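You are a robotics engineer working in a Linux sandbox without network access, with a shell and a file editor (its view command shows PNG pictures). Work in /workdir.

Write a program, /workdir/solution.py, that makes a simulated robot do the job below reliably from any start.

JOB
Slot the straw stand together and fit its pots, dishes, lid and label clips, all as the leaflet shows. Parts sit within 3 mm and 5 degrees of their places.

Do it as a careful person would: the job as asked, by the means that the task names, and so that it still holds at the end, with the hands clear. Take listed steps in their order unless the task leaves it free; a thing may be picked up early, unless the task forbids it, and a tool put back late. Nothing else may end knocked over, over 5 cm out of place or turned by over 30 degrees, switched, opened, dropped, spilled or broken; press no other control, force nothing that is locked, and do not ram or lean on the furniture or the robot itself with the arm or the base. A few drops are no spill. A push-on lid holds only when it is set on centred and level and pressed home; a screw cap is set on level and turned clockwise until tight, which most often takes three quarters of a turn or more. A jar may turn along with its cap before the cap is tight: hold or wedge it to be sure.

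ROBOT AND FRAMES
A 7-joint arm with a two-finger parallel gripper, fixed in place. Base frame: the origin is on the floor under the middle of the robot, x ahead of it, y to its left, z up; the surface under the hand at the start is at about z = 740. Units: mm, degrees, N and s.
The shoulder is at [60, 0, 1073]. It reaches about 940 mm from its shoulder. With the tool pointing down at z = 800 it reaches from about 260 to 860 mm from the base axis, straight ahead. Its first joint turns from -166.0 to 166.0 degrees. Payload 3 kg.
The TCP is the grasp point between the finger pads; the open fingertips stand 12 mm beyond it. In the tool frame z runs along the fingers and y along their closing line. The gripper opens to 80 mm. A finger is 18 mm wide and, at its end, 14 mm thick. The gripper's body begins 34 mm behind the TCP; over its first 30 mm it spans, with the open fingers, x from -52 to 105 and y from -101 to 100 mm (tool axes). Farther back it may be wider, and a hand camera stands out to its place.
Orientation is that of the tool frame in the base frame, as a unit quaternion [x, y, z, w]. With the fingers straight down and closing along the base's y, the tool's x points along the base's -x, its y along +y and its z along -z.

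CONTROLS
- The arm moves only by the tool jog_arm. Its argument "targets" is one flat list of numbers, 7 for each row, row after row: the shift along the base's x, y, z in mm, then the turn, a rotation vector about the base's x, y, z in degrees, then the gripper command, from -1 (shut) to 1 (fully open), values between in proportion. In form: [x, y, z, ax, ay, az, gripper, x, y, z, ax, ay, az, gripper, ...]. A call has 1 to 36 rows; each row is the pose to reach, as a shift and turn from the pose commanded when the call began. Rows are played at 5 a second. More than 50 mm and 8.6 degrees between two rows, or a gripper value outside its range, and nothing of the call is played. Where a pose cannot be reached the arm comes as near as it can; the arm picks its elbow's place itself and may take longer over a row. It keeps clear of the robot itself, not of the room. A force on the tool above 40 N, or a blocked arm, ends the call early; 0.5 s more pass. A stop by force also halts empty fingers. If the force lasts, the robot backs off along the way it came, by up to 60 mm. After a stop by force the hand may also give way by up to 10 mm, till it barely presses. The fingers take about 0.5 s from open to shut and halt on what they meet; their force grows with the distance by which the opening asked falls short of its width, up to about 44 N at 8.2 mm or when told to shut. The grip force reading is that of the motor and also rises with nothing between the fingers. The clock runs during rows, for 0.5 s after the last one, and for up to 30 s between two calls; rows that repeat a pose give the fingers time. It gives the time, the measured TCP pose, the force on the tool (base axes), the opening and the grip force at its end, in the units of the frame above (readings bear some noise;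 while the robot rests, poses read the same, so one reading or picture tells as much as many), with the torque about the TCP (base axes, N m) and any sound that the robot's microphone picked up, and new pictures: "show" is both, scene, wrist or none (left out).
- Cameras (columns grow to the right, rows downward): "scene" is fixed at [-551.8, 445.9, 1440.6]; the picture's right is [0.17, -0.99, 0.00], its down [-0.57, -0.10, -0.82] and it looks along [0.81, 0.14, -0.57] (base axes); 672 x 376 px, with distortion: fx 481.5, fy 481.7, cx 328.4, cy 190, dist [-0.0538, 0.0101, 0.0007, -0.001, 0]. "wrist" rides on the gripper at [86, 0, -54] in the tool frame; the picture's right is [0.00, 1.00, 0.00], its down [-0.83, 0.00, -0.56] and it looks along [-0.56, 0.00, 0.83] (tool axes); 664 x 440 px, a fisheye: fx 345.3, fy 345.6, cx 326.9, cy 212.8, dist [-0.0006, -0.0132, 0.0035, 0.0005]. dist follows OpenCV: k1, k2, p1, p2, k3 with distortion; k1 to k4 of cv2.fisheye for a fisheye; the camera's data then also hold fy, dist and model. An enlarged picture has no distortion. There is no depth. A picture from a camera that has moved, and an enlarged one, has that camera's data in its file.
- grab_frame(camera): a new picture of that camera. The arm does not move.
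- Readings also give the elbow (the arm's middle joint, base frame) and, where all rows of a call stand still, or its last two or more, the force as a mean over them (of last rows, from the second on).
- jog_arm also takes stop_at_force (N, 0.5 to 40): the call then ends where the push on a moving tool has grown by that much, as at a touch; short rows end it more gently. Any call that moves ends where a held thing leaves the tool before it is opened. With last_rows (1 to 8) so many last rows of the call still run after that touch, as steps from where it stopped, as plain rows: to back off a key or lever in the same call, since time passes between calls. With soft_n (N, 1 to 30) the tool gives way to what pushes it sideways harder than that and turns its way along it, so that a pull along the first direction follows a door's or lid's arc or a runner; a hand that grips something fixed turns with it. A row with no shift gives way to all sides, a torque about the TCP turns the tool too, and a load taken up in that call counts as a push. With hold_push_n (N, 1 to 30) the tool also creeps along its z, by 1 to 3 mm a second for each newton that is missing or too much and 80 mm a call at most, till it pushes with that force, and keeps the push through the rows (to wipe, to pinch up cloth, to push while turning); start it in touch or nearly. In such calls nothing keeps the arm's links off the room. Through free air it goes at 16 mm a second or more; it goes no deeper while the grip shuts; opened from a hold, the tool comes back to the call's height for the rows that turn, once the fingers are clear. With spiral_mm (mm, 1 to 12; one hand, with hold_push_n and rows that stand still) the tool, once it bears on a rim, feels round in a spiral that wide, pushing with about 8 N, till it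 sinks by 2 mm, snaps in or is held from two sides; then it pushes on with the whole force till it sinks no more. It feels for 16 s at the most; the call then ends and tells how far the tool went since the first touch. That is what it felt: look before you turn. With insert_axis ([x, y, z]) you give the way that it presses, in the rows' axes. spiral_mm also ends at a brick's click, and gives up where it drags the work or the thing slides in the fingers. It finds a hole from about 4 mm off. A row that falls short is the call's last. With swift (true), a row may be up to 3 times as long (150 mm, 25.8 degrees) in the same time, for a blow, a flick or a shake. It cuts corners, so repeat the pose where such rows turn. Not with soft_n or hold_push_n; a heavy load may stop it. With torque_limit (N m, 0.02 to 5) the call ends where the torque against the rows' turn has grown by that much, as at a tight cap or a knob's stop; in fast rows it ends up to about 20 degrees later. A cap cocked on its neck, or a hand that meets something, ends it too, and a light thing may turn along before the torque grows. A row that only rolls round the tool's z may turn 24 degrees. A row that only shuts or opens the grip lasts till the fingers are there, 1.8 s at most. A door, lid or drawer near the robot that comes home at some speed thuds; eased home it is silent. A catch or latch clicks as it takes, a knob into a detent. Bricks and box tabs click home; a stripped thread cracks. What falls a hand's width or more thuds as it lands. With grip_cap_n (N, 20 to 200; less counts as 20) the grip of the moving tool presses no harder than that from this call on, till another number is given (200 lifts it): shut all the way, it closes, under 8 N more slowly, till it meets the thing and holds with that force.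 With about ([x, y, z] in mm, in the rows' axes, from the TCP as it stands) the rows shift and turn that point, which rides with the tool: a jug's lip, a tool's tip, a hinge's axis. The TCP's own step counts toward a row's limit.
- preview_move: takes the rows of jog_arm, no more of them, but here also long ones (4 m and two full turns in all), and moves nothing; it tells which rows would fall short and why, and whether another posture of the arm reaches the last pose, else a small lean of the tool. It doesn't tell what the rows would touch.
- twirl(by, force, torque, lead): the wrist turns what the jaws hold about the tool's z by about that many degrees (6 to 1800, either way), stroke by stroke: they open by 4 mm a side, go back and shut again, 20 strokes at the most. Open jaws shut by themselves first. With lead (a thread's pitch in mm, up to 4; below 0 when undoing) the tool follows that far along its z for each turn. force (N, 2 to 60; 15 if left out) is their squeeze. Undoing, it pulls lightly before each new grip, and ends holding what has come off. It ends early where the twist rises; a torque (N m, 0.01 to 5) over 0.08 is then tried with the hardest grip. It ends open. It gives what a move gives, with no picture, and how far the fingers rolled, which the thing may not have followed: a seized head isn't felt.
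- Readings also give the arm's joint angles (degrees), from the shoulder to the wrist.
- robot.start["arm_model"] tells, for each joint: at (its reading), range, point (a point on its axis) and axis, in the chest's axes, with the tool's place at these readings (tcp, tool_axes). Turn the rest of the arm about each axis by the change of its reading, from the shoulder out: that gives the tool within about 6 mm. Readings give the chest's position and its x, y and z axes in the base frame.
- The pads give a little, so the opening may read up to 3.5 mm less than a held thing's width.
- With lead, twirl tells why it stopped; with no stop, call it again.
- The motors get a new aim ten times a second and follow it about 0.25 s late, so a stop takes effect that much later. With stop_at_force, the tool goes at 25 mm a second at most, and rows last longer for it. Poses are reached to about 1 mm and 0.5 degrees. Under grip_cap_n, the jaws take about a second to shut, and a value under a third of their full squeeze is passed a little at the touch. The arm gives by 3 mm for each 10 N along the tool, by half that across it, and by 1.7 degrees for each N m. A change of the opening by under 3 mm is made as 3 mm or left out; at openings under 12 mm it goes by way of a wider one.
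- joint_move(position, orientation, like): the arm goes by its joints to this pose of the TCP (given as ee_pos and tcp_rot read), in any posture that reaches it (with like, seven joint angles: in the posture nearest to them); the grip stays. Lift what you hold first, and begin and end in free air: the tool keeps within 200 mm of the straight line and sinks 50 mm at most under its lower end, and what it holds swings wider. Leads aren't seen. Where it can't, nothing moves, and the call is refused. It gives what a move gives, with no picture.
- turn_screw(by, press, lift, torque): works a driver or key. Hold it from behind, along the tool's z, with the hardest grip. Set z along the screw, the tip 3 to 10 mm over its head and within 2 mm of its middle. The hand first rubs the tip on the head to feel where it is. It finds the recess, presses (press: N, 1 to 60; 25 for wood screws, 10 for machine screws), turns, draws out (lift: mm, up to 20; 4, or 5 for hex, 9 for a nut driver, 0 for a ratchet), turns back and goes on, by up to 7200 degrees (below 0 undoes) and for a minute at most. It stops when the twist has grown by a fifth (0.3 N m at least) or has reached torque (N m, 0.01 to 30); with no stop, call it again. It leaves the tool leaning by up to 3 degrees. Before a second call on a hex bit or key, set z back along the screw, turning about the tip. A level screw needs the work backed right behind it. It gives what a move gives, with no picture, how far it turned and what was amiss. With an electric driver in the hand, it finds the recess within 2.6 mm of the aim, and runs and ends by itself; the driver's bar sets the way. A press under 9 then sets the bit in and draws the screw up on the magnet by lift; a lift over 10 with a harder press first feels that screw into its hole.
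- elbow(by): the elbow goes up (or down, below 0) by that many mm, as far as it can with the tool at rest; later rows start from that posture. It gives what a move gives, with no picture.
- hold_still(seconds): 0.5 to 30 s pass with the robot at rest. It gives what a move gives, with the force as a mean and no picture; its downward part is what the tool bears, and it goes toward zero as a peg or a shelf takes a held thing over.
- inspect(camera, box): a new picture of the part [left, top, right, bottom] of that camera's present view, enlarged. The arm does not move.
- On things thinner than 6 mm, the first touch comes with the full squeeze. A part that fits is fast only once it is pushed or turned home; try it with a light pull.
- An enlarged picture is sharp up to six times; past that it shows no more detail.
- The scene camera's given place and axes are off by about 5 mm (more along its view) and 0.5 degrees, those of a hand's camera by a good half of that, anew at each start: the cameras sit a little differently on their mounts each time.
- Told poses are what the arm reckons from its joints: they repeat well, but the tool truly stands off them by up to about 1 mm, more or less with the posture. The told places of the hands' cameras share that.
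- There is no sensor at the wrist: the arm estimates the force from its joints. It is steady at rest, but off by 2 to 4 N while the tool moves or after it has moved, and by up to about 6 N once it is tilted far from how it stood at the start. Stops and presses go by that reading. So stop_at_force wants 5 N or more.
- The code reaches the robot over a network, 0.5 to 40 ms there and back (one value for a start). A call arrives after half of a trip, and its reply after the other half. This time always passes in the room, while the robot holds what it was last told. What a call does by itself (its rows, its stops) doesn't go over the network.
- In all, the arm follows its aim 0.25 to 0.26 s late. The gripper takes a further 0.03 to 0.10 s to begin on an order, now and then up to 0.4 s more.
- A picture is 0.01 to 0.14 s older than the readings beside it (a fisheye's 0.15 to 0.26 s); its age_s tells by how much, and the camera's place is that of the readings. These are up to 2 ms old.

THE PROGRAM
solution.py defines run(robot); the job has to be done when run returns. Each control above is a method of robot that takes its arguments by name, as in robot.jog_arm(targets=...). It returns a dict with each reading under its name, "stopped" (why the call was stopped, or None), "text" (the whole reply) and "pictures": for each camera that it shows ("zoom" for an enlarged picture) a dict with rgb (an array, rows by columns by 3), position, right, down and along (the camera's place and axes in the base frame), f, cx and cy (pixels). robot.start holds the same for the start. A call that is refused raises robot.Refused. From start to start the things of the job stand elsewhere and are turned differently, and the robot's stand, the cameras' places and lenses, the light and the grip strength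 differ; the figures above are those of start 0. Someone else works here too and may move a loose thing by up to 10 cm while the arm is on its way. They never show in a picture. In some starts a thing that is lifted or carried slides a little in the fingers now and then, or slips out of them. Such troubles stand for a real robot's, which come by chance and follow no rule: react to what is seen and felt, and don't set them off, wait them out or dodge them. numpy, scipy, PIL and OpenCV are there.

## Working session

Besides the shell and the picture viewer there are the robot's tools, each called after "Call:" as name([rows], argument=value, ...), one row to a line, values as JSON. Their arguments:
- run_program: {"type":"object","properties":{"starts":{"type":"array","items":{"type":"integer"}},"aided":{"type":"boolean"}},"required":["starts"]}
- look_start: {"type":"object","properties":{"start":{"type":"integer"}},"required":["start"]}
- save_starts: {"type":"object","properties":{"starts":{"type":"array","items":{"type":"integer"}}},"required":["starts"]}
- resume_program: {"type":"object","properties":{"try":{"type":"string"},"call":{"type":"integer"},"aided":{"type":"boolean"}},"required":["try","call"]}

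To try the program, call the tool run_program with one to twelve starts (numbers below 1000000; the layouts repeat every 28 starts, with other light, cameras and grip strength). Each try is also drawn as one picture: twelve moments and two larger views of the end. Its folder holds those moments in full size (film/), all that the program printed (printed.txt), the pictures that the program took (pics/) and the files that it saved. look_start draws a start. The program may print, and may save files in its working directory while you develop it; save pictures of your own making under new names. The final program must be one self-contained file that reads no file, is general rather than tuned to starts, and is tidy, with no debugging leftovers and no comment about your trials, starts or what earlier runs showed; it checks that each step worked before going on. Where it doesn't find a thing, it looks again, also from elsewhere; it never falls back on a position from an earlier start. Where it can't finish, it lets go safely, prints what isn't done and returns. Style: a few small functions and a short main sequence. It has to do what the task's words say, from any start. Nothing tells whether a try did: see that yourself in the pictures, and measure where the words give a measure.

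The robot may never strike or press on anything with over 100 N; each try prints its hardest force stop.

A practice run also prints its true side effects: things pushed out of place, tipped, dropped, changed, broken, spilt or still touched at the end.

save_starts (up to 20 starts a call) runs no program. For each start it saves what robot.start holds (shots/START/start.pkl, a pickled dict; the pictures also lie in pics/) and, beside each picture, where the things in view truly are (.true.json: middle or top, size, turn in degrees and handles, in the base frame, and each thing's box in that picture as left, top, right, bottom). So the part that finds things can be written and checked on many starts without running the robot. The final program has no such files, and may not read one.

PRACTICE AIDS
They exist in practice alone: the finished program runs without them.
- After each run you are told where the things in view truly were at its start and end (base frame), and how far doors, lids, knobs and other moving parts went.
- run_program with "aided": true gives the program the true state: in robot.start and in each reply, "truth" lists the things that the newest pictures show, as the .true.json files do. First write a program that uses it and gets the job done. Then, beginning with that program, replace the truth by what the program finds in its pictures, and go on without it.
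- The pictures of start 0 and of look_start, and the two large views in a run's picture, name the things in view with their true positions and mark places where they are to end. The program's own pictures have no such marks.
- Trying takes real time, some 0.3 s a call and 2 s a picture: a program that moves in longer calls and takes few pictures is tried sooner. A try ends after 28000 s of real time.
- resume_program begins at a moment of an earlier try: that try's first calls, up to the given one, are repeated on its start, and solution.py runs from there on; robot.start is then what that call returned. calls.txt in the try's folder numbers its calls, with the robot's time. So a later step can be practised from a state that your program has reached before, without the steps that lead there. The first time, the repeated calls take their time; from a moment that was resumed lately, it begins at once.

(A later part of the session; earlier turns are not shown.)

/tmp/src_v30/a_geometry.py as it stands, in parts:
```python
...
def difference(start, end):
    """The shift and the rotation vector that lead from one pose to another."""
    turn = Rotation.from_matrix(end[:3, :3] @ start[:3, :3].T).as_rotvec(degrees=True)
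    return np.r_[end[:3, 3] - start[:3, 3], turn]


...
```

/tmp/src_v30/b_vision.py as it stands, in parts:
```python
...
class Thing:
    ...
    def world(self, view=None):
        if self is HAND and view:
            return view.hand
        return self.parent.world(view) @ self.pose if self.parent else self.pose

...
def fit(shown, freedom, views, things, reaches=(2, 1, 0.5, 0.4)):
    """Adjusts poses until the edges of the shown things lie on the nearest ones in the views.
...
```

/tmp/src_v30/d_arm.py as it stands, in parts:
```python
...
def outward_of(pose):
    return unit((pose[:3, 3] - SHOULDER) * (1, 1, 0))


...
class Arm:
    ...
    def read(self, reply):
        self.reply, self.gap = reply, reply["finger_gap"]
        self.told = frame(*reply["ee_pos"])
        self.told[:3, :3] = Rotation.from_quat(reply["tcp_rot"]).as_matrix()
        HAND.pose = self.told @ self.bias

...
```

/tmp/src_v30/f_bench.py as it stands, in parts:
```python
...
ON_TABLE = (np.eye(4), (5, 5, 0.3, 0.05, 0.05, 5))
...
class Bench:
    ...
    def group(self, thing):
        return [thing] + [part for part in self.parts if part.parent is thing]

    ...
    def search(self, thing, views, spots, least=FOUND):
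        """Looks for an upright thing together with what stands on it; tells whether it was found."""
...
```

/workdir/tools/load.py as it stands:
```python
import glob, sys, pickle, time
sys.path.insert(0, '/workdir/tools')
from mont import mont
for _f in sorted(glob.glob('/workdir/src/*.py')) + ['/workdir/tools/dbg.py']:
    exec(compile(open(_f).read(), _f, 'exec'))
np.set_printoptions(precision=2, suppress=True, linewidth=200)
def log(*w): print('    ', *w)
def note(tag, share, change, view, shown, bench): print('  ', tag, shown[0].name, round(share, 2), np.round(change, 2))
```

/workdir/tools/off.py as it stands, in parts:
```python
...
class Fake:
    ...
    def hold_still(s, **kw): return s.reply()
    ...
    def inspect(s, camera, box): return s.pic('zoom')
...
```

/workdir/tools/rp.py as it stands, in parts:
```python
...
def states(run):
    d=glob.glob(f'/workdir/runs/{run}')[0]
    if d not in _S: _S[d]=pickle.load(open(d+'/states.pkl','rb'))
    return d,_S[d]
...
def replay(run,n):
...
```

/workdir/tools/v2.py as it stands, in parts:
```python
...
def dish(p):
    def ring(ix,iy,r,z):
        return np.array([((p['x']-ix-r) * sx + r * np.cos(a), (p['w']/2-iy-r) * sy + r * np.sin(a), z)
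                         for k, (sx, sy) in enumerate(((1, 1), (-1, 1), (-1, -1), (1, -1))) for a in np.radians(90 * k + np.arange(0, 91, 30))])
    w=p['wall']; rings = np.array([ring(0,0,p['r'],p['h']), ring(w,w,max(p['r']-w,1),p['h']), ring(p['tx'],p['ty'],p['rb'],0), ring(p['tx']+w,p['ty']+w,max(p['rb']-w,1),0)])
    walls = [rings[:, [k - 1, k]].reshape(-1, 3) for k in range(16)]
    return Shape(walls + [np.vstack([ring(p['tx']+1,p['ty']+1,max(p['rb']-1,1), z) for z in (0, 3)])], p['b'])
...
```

```bash
cd /workdir && export OMP_NUM_THREADS=1; cat tools/ev.py | head -40; cat tools/res.py | head -30; grep -n "lid" runs/038_start4154/printed.txt | cut -c1-150 | head -30; grep -n "DBG" src/g_work.py src/f_bench.py | cut -c1-220
```

```text
exec(open('/workdir/tools/rp.py').read())
import re
INV={v:k for k,v in NAMES.items()}
def ops(run):
    d,S=states(run); out=[]
    for l in open(d+'/printed.txt'):
        m=re.match(r' +(\d+) (measured|in hand|stand|checked) ([a-z ]+) (\d\.\d+) ',l)
        if m and int(m[1]) in S: out.append((int(m[1]),m[2],m[3],float(m[4])))
    return out
def truth_err(run,n,t):
    c=middle_of(t); W=t.world()
    L=[x for x in states(run)[1][n]['truth'] or [] if x['name']==INV[t.name]]
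    if not L: return np.full(5,np.nan)
    x=min(L,key=lambda x:norm(x['centre']-c))
    e=(c-x['centre'])@W[:3,:3]
    return np.r_[e,(heading(W[:,0])-x['yaw']-90*(t.name=='panel')+90)%180-90,np.degrees(np.arccos(min(W[2,2],1)))-x['tilt']]
def target(b,op,name):
    if op=='stand': return b.base
    if op=='in hand': return [p for p in b.parts if p.parent is HAND][0]
    return min((p for p in b.parts if p.name==name),key=lambda p:norm((middle_of(p)-HAND.pose[:3,3])[:2]) if op=='measured' else -b.parts.index(p)*(p.parent is b.base))

_T={}
def table_of(run,b0):
    if run not in _T:
        r=R(); r.start=pickle.load(open('/workdir/shots/%d/start.pkl'%(int(run.split('start')[1])%28),'rb')); hp=HAND.pose; bearing=Bench(r).bearing; HAND.pose=hp
        n0=min(states(run)[1]); _T[run]=table_outline([view_of(run,n) for n in range(n0,n0+7)],corners_of(*b0.things),bearing)
    return _T[run]
# prints code that restores the bench as it was at a picture of a run
exec(open('/workdir/tools/ev.py').read())
run,n=sys.argv[1],int(sys.argv[2]); d,S=states(run); st=S[n]
first=min(k for k in S if all(t[2] for t in S[k]['things']))
b,_=replay(run,first); table=table_of(run,b)
L=lambda a:np.round(a,6).tolist()
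print(f'''
# resume at call {st['call']}
def restore(robot):
    start = robot.grab_frame(camera='wrist'); start['pictures']['scene'] = robot.grab_frame(camera='scene')['pictures']['scene']
    robot.start = {{**robot.start, **start}}
    b = Bench(robot); every = [b.base, b.leaflet] + b.rests + b.parts
    for t, (pose, par, known) in zip(every, {[(L(p),a,k) for p,a,k in st['things']]}):
        t.pose = np.array(pose); t.parent = HAND if par == 'hand' else None if par is None else every[par]
        if known: b.things.append(t)
    CAMERA.pose, View.cast, b.table = np.array({L(st['camera'])}), np.array({L(st['cast'])}), np.array({L(table)}, np.float32)
    b.arm.opening = {round(st['gap'])}; COUNT[0] = 200
    return b
''')
9:     search lid [0.77] [793.  42. 740.] -56
50:     refresh lid 0.85 [0.68 1.4  0.38]
220:     refresh lid 0.7 [-1.48 -2.14 -0.25]
241:     refresh lid 0.67 [0.74 1.77 0.1 ]
243:     == lid stopover 1.0 7.4 17  [ 0.  0. 28.] 0 [794.  42. 768. 174.   0.   5.] [582.  74. 768. -74.   0.   5.]
244:   88 measured lid 0.97 [ 0.53 -1.02  0.01  0.   -0.    0.27] t=770
246:   89 in hand lid 0.85 [ 0.85  0.13  1.89 -0.05 -0.07  0.3 ] t=787
248:     refresh lid 0.67 [ 2.14  1.1  -0.62]
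249:     == lid fit 3.6 17  [ 0.  0. 28.] 0 [584.  74. 768. 135.  -0.  10.] [707.  29. 824.  15.   0.  10.]
250:   91 measured lid 0.97 [-0.16 -0.99  0.23 -0.   -0.   -0.25] t=804
252:   92 in hand lid 1.00 [ 0.19  0.34 -0.05 -0.22 -0.35 -0.04] t=818
254:   93 in hand lid 0.97 [-0.18  0.04 -0.03  0.02  0.14  0.  ] t=821
258:   TRUTH lid held off [ 0. -2.  0.] at [678.0, 341.0, 844.0] yaw -52.0 tilt 22 believed 0 pic 94
259:   94 in hand lid 0.77 [-2.71 -0.14  4.69  0.35  7.9  -1.08] t=830
261:   TRUTH lid held off [-1. -7.  5.] at [673.0, 338.0, 849.0] yaw -54.0 tilt 15 believed 0 pic 95
262:   95 in hand lid 0.78 [ 3.26  0.97 -1.67  0.07  2.69 -0.71] t=833
264:   96 in hand lid 0.82 [-0.12  0.    0.06  0.1   0.08 -0.03] t=836
268:   TRUTH lid held off [ 1. -6.  3.] at [675.0, 337.0, 848.0] yaw -54.0 tilt 26 believed 1 pic 97
269:   97 in hand lid 0.74 [16.83 -0.46 -6.42 -0.68 30.52  0.18] t=844
271:   TRUTH lid held off [0. 4. 1.] at [682.0, 344.0, 846.0] yaw -55.0 tilt 6 believed 1 pic 98
272:lid: the lid is out of sight
289:  106 located lid 0.87 [219.29 565.81 754.6    0.86] t=919
291:     refresh lid 0.68 [-0.28  0.86  0.2 ]
292:     == lid fit 3.6 17  [ 0.  0. 28.] 0 [589.  74. 768. 188.  -0.   9.] [705.  29. 824.  14.   0.  10.]
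293:  108 measured lid 0.96 [ 1.06 -0.82  0.07  0.    0.   -0.29] t=934
295:   TRUTH lid held off [ 0. -2. -2.] at [678.0, 339.0, 918.0] yaw 129.0 tilt 5 believed 0 pic 109
296:  109 in hand lid 0.97 [ 0.57  0.16  1.82 -1.9  -2.05  3.16] t=949
298:   TRUTH lid held off [-0.  0.  0.] at [678.0, 342.0, 845.0] yaw 132.0 tilt 3 believed 0 pic 110
299:  110 in hand lid 0.96 [ 0.04 -0.02 -0.02  0.02  0.21  0.04] t=952
304:  111 checked lid 0.92 [-0.05  0.15  0.58 -2.74 -0.89 -1.01] t=970
src/g_work.py:146:            log("arrange", extra, round(cost, 1))  #DBG
src/g_work.py:164:        state("short %s" % difference(HAND.pose, tool).round(1), arm)  #DBG
src/g_work.py:177:        state("gripped %s" % difference(HAND.pose, part.world() @ grip.pose).round(1), bench.arm)  #DBG
src/g_work.py:204:    state("set down %s" % difference(tool, HAND.pose).round(2), bench.arm)  #DBG
src/g_work.py:235:    state("touched %s %s" % (difference(tool, HAND.pose).round(1), shift[:2, 3].round()), arm)  #DBG
src/g_work.py:238:    state("dragged %s" % difference(shift @ tool, HAND.pose).round(1), arm)  #DBG
src/g_work.py:272:        state("lowered %s" % difference(tool_at(np.eye(4)), HAND.pose).round(2), arm)  #DBG
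src/g_work.py:278:            state("pressed %s" % difference(tool_at(np.eye(4)), HAND.pose).round(2), arm)  #DBG
src/g_work.py:295:            state("pushed %s" % difference(tool, HAND.pose).round(2), arm)  #DBG
src/g_work.py:309:            log("==", part.name, "fit" if plan.seat is not None else "stopover %.1f" % plan.goal[2, 2], round(plan.cost, 1), round(plan.grip.width), "tip" * bool(plan.grip.tip), plan.grip.pose[:3, 3].ro
src/g_work.py:324:    state("drawn in %s" % difference(start, HAND.pose).round(1), bench.arm)  #DBG
src/g_work.py:410:        log(traceback.format_exc())  #DBG
src/f_bench.py:104:        log("search", thing.name, np.round([merit], 2), to_polar(pose)[:3].round(), round(heading(pose[:, 0]) - self.bearing))  #DBG
src/f_bench.py:128:        note("calibrated", share, difference(LENS, CAMERA.pose), views[2], [self.base], self)  #DBG
src/f_bench.py:173:                log("refresh", thing.name, round(share, 2), difference(before, thing.pose)[[0, 1, 5]])  #DBG
src/f_bench.py:178:                    log("refreshed", thing.name, difference(before, thing.pose)[[0, 1, 5]])  #DBG
src/f_bench.py:189:                    log("pose", round(share, 2), round(found[-1][0]), middle_of(part).round(), round(part.pose[2, 2], 2))  #DBG
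src/f_bench.py:221:                note("located", share, np.r_[middle_of(part), np.degrees(np.arccos(part.pose[2, 2]))], close[-1], [part], self)  #DBG
src/f_bench.py:233:        note("measured", share, difference(before, part.pose), view, [part], self)  #DBG
src/f_bench.py:244:        note("stand", share, difference(before, self.base.pose)[[0, 1, 2, 5]], views[-1], self.group(self.base), self)  #DBG
src/f_bench.py:252:        before = part.pose  #DBG
src/f_bench.py:256:        note("in hand", share, difference(before, part.pose), view, [part], self)  #DBG
src/f_bench.py:286:            note("checked", share, difference(seat @ frame(*part.shape.middle), part.pose @ frame(*part.shape.middle)), views[-1], [part], self)  #DBG
```

```bash
cd /workdir && export OMP_NUM_THREADS=1; cat tools/rp.py | head -40; ls -d runs/03[0-8]_* | tr '\n' ' '; sed -n 252,259p runs/038_start4154/printed.txt | cut -c1-170; cat > /tmp/lid2.py <<'EOF'
exec(open('/workdir/tools/ev.py').read())
for d in sorted(glob.glob('/workdir/runs/0[23]*_start*')):
    run=os.path.basename(d)
    if int(run[:3])<27 or not os.path.exists(d+'/states.pkl'): continue
    lines=open(d+'/printed.txt').read().split('\n')
    k=[i for i,l in enumerate(lines) if '== lid fit' in l]
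    if not k: continue
    pics=[];low=[]
    for l in lines[k[0]:]:
        m=re.match(r' +(\d+) in hand lid',l)
        if m and not low: pics.append(int(m[1]))
        if 'lowered' in l or 'pressed' in l: low.append(re.search(r'\[(.*?)\]',l)[1].split()[:3])
        if len(low)==2 or l.startswith('lid:'): break
    if len(low)<2: continue
    try:
        b,v=replay(run,pics[0]); dish=b.parts[8]
        fit(b.group(b.base),{b.base:ON_TABLE},[v],b.things,(1,.5,.4))
        sh=fit([dish],{dish:(np.eye(4),np.array((1.5,1.5,.1,.05,.05,1.5)))},[v],b.things,(1.5,1,.5,.4))
        off=difference(dish.seat,dish.pose)[[0,1,5]]
        b,v=replay(run,pics[-1]); lid=b.parts[10]
        fit(b.group(b.base),{b.base:ON_TABLE},[v],b.things,(1,.5,.4))
        e=difference(lid.seat,inv(b.base.pose)@lid.world())
        out=outward_of(b.base.pose)@b.base.pose[:3,:3]
        lo=np.array(low,float); lo[:,:3]=lo[:,:3]@b.base.pose[:3,:3]
        print(run[:3],run[9:].ljust(5),'dish %.2f'%sh,off.round(1),'lid',e[:2].round(1),'outward',out[:2].round(1),'low',lo[0].round(1),'pressed',lo[1].round(1),flush=True)
    except Exception as ex: print(run,ex)
EOF
timeout 550 python3 /tmp/lid2.py
```

```text
exec(open('/workdir/tools/load.py').read()); exec(open('/workdir/tools/layouts.py').read())
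class R: pass
_B={}
def bench_for(s):
    if s not in _B:
        r=R(); r.start=pickle.load(open(f'/workdir/shots/{s%28}/start.pkl','rb')); _B[s]=Bench(r)
    return _B[s]
_S={}
def states(run):
    d=glob.glob(f'/workdir/runs/{run}')[0]
    if d not in _S: _S[d]=pickle.load(open(d+'/states.pkl','rb'))
    return d,_S[d]
def view_of(run,n):
    d,S=states(run); st=S[n]; pic=dict(st['picture']); pic['rgb']=cv2.imread(sorted(glob.glob(d+'/pics/*.png'),key=lambda f:int(f.split('/')[-1].split('_')[0]))[n+1])[...,::-1]
    v=View(pic,st['gap']); v.number=n; return v
def replay(run,n):
    d,S=states(run); st=S[n]; b=bench_for(0)
    every=[b.base,b.leaflet]+b.rests+b.parts; b.things=[]
    for t,(pose,par,known) in zip(every,st['things']):
        t.pose=pose; t.parent=HAND if par=='hand' else None if par is None else every[par]
        if known: b.things.append(t)
    CAMERA.pose,View.cast,HAND.pose=st['camera'],st['cast'],st['hand']
    return b,view_of(run,n)
runs/030_start26 runs/031_start141 runs/031_start147 runs/031_start48 runs/031_start49 runs/031_start50 runs/031_start52 runs/031_start53 runs/031_start54 runs/031_start55 runs/031_start82 runs/032_start3022 runs/032_start3024 runs/032_start3054 runs/032_start3085 runs/032_start3115 runs/032_start3145 runs/032_start3176 runs/032_start3207 runs/032_start3238 runs/032_start3272 runs/033_start3022 runs/033_start3115 runs/034_start3115 runs/035_start3115 runs/036_start3115 runs/037_start3022 runs/038_start4005 runs/038_start4035 runs/038_start4064 runs/038_start4094 runs/038_start4124 runs/038_start4154 runs/038_start4183 runs/038_start4213 runs/038_start4242 runs/038_start4272 runs/038_start4301 runs/038_start4331    92 in hand lid 1.00 [ 0.19  0.34 -0.05 -0.22 -0.35 -0.04] t=818
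   92 stand base 0.94 [-1.04 -0.33 -0.19 -0.07] t=818
   93 in hand lid 0.97 [-0.18  0.04 -0.03  0.02  0.14  0.  ] t=821
   93 stand base 0.93 [ 0.2   0.36 -0.27 -0.03] t=821
       lowered [ 1.52  1.94 14.72  0.03 -0.07  0.29] F [3.1, 0.3, 1.8] gap 16.7 j [12, 54, 26, 74, -26, 68, -2] stopped in row 13:
       pressed [ 3.22  2.04  8.52  0.68 -0.18  0.15] F [3.9, 0.2, 2.5] gap 16.8 j [12, 54, 26, 74, -25, 67, -2] stopped in row 10:
   TRUTH lid held off [ 0. -2.  0.] at [678.0, 341.0, 844.0] yaw -52.0 tilt 22 believed 0 pic 94
   94 in hand lid 0.77 [-2.71 -0.14  4.69  0.35  7.9  -1.08] t=830Traceback (most recent call last):
  File "/tmp/lid2.py", line 3, in <module>
    run=os.path.basename(d)
        ^^
NameError: name 'os' is not defined. Did you mean: 'ops'? Or did you forget to import 'os'?
```

```bash
cd /workdir && export OMP_NUM_THREADS=1; sed -i '1a import os' /tmp/lid2.py; timeout 550 python3 /tmp/lid2.py
```

```text
031 141   dish 1.00 [  -0.    -0.5 -179.7] lid [ 0.7 -2.2] outward [0.1 1. ] low [-0.3 -0.5  0.9] pressed [-0.1  0.6 -0.7]
031 147   dish 1.00 [ 0.5 -0.9 -0.1] lid [ 0.4 -1.9] outward [0.3 1. ] low [-0.2  0.5  1.6] pressed [0.  0.9 0.6]
031 48    dish 1.00 [ 0.9 -1.   0.6] lid [ 1.  -2.5] outward [-0.8  0.6] low [-0.5 -0.1  1. ] pressed [-1.2  0.5 -1.1]
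031 49    dish 0.99 [ 0.3 -0.1  0. ] lid [-0.6 -2.1] outward [-1. -0.] low [-0.1 -0.1  1.3] pressed [-1.  -0.1  0.9]
031 50    dish 1.00 [ 0.  -1.3  0.1] lid [-0.1 -1.4] outward [-0.1 -1. ] low [-0.1 -0.7  1.2] pressed [-0.3 -1.4 -2. ]
031 52    dish 1.00 [-0.3  0.4  0.6] lid [-0.1 -2.4] outward [0.1 1. ] low [0.  0.3 1.4] pressed [ 0.3  0.1 -1.8]
031 53    dish 1.00 [-0.1 -0.8  0.3] lid [-0.8 -1.9] outward [-0.2  1. ] low [0.2 0.2 0.9] pressed [-0.2  0.7 -1.7]
031 54    dish 1.00 [   0.    -0.8 -179.7] lid [ 0.3 -2.5] outward [-1.   0.1] low [-0.3 -0.3  1. ] pressed [-0.7 -0.2  0.9]
031 55    dish 1.00 [1.1 0.5 0.3] lid [-0.2 -1.6] outward [-1.  -0.3] low [-0.1 -0.7  0.9] pressed [-0.3 -1.3  0.8]
031 82    dish 1.00 [ 0.2 -1.4  0.1] lid [ 0.2 -2.2] outward [-1.   0.1] low [-0.4 -0.6  1.4] pressed [-0.8 -0.2  1.1]
033 3022  dish 1.00 [   0.1   -0.1 -179.8] lid [-0.2 -1.6] outward [-1.   0.1] low [ 0.1 -0.2  1.3] pressed [-0.3 -0.2 -1.1]
033 3115  dish 0.95 [ -0.4  -0.2 179.8] lid [-0.6 -2.1] outward [0.3 1. ] low [-0.7  0.1  1.4] pressed [-0.5  0.8 -2.1]
037_start3022 list index out of range
038 4005  dish 1.00 [ 0.1 -0.8 -0.1] lid [-0.5 -2.2] outward [0.1 1. ] low [ 0.5 -0.1  1.1] pressed [-0.   0.4  1.5]
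038 4035  dish 0.69 [   0.5    0.4 -179.8] lid [ 0.1 -1.6] outward [-1.   0.2] low [-0.3  0.4  1.2] pressed [-1.1  0.5  0.2]
038 4094  dish 1.00 [ -0.1  -0.4 179.9] lid [-0.3 -2.4] outward [0.2 1. ] low [-0.2  0.5  1.2] pressed [ 0.4 -0.   0.3]
038 4124  dish 1.00 [ 0.2 -0.8  0.5] lid [ 0.  -2.7] outward [-0.9  0.4] low [-0.1  0.5  1.3] pressed [-0.6  0.8 -1.9]
038 4154  dish 0.95 [ 0.2  0.5 -0.2] lid [-0.1 -1.3] outward [-0.2 -1. ] low [ 0.4 -2.4 14.7] pressed [-0.7 -3.7  8.5]
038 4183  dish 1.00 [ -0.   -0.6 179.7] lid [-0.4 -2.3] outward [0.9 0.3] low [ 0.6 -0.5  1.4] pressed [-0.6 -0.4  0.3]
038 4213  dish 0.97 [ 0.3 -0.1  0.2] lid [ 0.1 -2. ] outward [-1. -0.] low [-0.3  0.1  0.8] pressed [-1.   0.2 -2.6]
038 4242  dish 1.00 [  0.5  -0.2 179.8] lid [ 0.  -1.4] outward [0.2 1. ] low [ 0.1 -0.3  1.4] pressed [-0.3 -0.2  1.3]
038 4272  dish 1.00 [ 0.1 -0.  -0. ] lid [ 0.6 -2.2] outward [1.  0.2] low [-0.8  0.1  1.8] pressed [-0.   0.1  0.8]
038 4301  dish 1.00 [-0.3 -1.  -0.2] lid [-0.1 -2. ] outward [-0.8  0.6] low [-0.1  0.2  1.2] pressed [-0.2  0.5 -2. ]
```

```bash
cd /workdir && export OMP_NUM_THREADS=1; awk '$2>815 && $2<832' runs/038_start4154/calls.txt; cat > solution.py <<'EOF'
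def run(robot):
    r = robot.start
    print({k: r[k] for k in ("ee_pos", "tcp_rot", "contact_force", "moment", "finger_gap", "stopped")})
    robot.hold_still(seconds=0.5)
    r = robot.inspect(camera="wrist", box=[250, 220, 410, 380])
    for t in r.get("truth", []):
        print({k: t[k] for k in t if k in ("name", "centre", "yaw", "tilt")})
EOF
```

```text
390 816.8 s jog_arm
391 817.8 s hold_still
392 817.8 s inspect
393 819.7 s jog_arm
394 820.7 s hold_still
395 820.8 s inspect
396 824.4 s jog_arm
397 826.9 s jog_arm
398 828.2 s jog_arm
399 829.1 s jog_arm
400 830.1 s hold_still
401 830.2 s inspect
```

Call:
resume_program(try="039_start5013", call=300, aided=true)

```text
start 5013: the program ran to its end; ended at 560 s after 2 calls; force stops 0; side effects: stand lid is still touched; picture: runs/040_start5013/film.png
truly, at the start (base frame, mm): stand base middle [548.0, 436.0, 749.0], turned -43.0 degrees; cross panel middle [365.0, 700.0, 798.0], turned -23.0 degrees; low slotted board middle [677.0, 196.0, 766.0], turned -35.0 degrees; cross panel middle [413.0, 679.0, 798.0], turned -23.0 degrees; medium slotted board middle [707.0, 239.0, 781.0], turned -35.0 degrees; cross panel middle [461.0, 659.0, 798.0], turned -23.0 degrees; tall slotted board middle [737.0, 281.0, 808.0], turned -35.0 degrees; green straw pot middle [295.0, 519.0, 790.0], turned -55.0 degrees; sugar dish middle [722.0, 474.0, 763.0], turned -95.0 degrees; green label clip middle [239.0, 606.0, 757.0], turned -154.0 degrees; yellow straw pot middle [301.0, 824.0, 790.0], turned -102.0 degrees; sugar dish middle [364.0, 384.0, 763.0], turned 173.0 degrees; yellow label clip middle [209.0, 685.0, 757.0], turned 62.0 degrees; dish lid middle [436.0, 330.0, 754.0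], turned 65.0 degrees; board rest middle [707.0, 239.0, 751.0], turned -35.0 degrees
truly, at the end (base frame, mm): stand base middle [546.0, 433.0, 749.0], turned -43.0 degrees; cross panel middle [546.0, 433.0, 798.0], turned -43.0 degrees; low slotted board middle [509.0, 394.0, 776.0], turned -43.0 degrees; cross panel middle [484.0, 491.0, 798.0], turned -43.0 degrees; medium slotted board middle [540.0, 428.0, 791.0], turned -43.0 degrees; cross panel middle [607.0, 376.0, 798.0], turned -43.0 degrees; tall slotted board middle [582.0, 473.0, 818.0], turned -43.0 degrees; green straw pot middle [530.0, 478.0, 808.0], turned 137.0 degrees; sugar dish middle [493.0, 439.0, 781.0], turned -43.0 degrees; green label clip middle [239.0, 606.0, 757.0], turned -154.0 degrees; yellow straw pot middle [592.0, 420.0, 808.0], turned -43.0 degrees; sugar dish middle [554.0, 381.0, 781.0], turned 137.0 degrees; yellow label clip middle [209.0, 685.0, 757.0], turned 62.0 degrees; dish lid middle [492.0, 439.0, 826.0], turned 140.0 degrees; panel rest middle [413.0, 679.0, 751.0], turned 67.0 degrees; board rest middle [707.0, 238.0, 751.0], turned -35.0 degrees
{'ee_pos': [490.4, 437.7, 838.8], 'tcp_rot': [-0.396, 0.918, 0.003, -0.004], 'contact_force': [-0.2, -1.7, 1.6], 'moment': [0.01, 0.13, 0.15], 'finger_gap': 16.3, 'stopped': "stopped in row 11: the force on the tool changed by as much as was asked; the commanded pose now lies on the row's line, as far along as the tool got"}
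{'name': 'stand base', 'centre': [546.0, 433.0, 749.0], 'yaw': -43.0, 'tilt': 0}
{'name': 'cross panel', 'centre': [546.0, 433.0, 798.0], 'yaw': -43.0, 'tilt': 0}
{'name': 'low slotted board', 'centre': [509.0, 394.0, 776.0], 'yaw': -43.0, 'tilt': 0}
{'name': 'cross panel', 'centre': [484.0, 491.0, 798.0], 'yaw': -43.0, 'tilt': 1}
{'name': 'medium slotted board', 'centre': [540.0, 428.0, 791.0], 'yaw': -43.0, 'tilt': 0}
{'name': 'cross panel', 'centre': [607.0, 376.0, 798.0], 'yaw': -43.0, 'tilt': 0}
{'name': 'tall slotted board', 'centre': [582.0, 473.0, 818.0], 'yaw': -43.0, 'tilt': 0}
{'name': 'green straw pot', 'centre': [530.0, 478.0, 808.0], 'yaw': 137.0, 'tilt': 0}
{'name': 'sugar dish', 'centre': [493.0, 439.0, 781.0], 'yaw': -43.0, 'tilt': 0}
{'name': 'green label clip', 'centre': [239.0, 606.0, 757.0], 'yaw': -154.0, 'tilt': 0}
{'name': 'yellow straw pot', 'centre': [592.0, 420.0, 808.0], 'yaw': -43.0, 'tilt': 0}
{'name': 'sugar dish', 'centre': [554.0, 381.0, 781.0], 'yaw': 137.0, 'tilt': 0}
{'name': 'yellow label clip', 'centre': [209.0, 685.0, 757.0], 'yaw': 62.0, 'tilt': 0}
{'name': 'dish lid', 'centre': [492.0, 439.0, 826.0], 'yaw': 140.0, 'tilt': 11}
{'name': 'panel rest', 'centre': [413.0, 679.0, 751.0], 'yaw': 67.0, 'tilt': 0}
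{'name': 'board rest', 'centre': [707.0, 238.0, 751.0], 'yaw': -35.0, 'tilt': 0}
```

```bash
cd /workdir && cp /tmp/solution_039.py solution.py; ls runs/040_start5013/pics; python3 - <<'EOF'
import cv2,glob,numpy as np
f=sorted(glob.glob('/workdir/runs/040_start5013/pics/*zoom.png'))[-1]
a=cv2.imread(f); b=cv2.imread('/workdir/runs/039_start5013/pics/335_zoom.png')
cv2.imwrite('/tmp/m.png',np.hstack([cv2.resize(i,(700,700)) for i in (b,a)]))
EOF
```

```text
339_zoom.json
339_zoom.png
```

View /tmp/m.png

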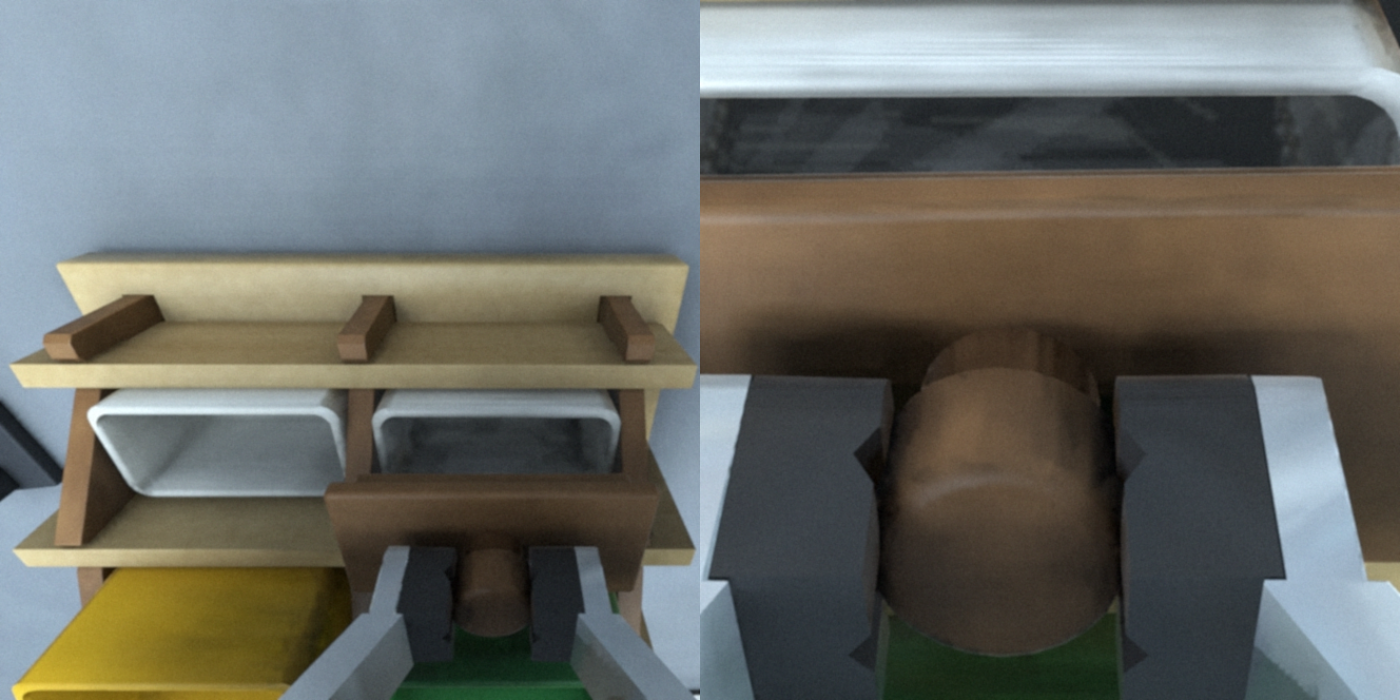

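```bash
cd /workdir && cmp solution.py runs/039_start5013/solution.py && echo same; python3 -c "print([s%28 for s in (5600,5630,5659,5689,5718,5748,5777,5807,5836,5866)])"
```

```text
same
[0, 2, 3, 5, 6, 8, 9, 11, 12, 14]
```

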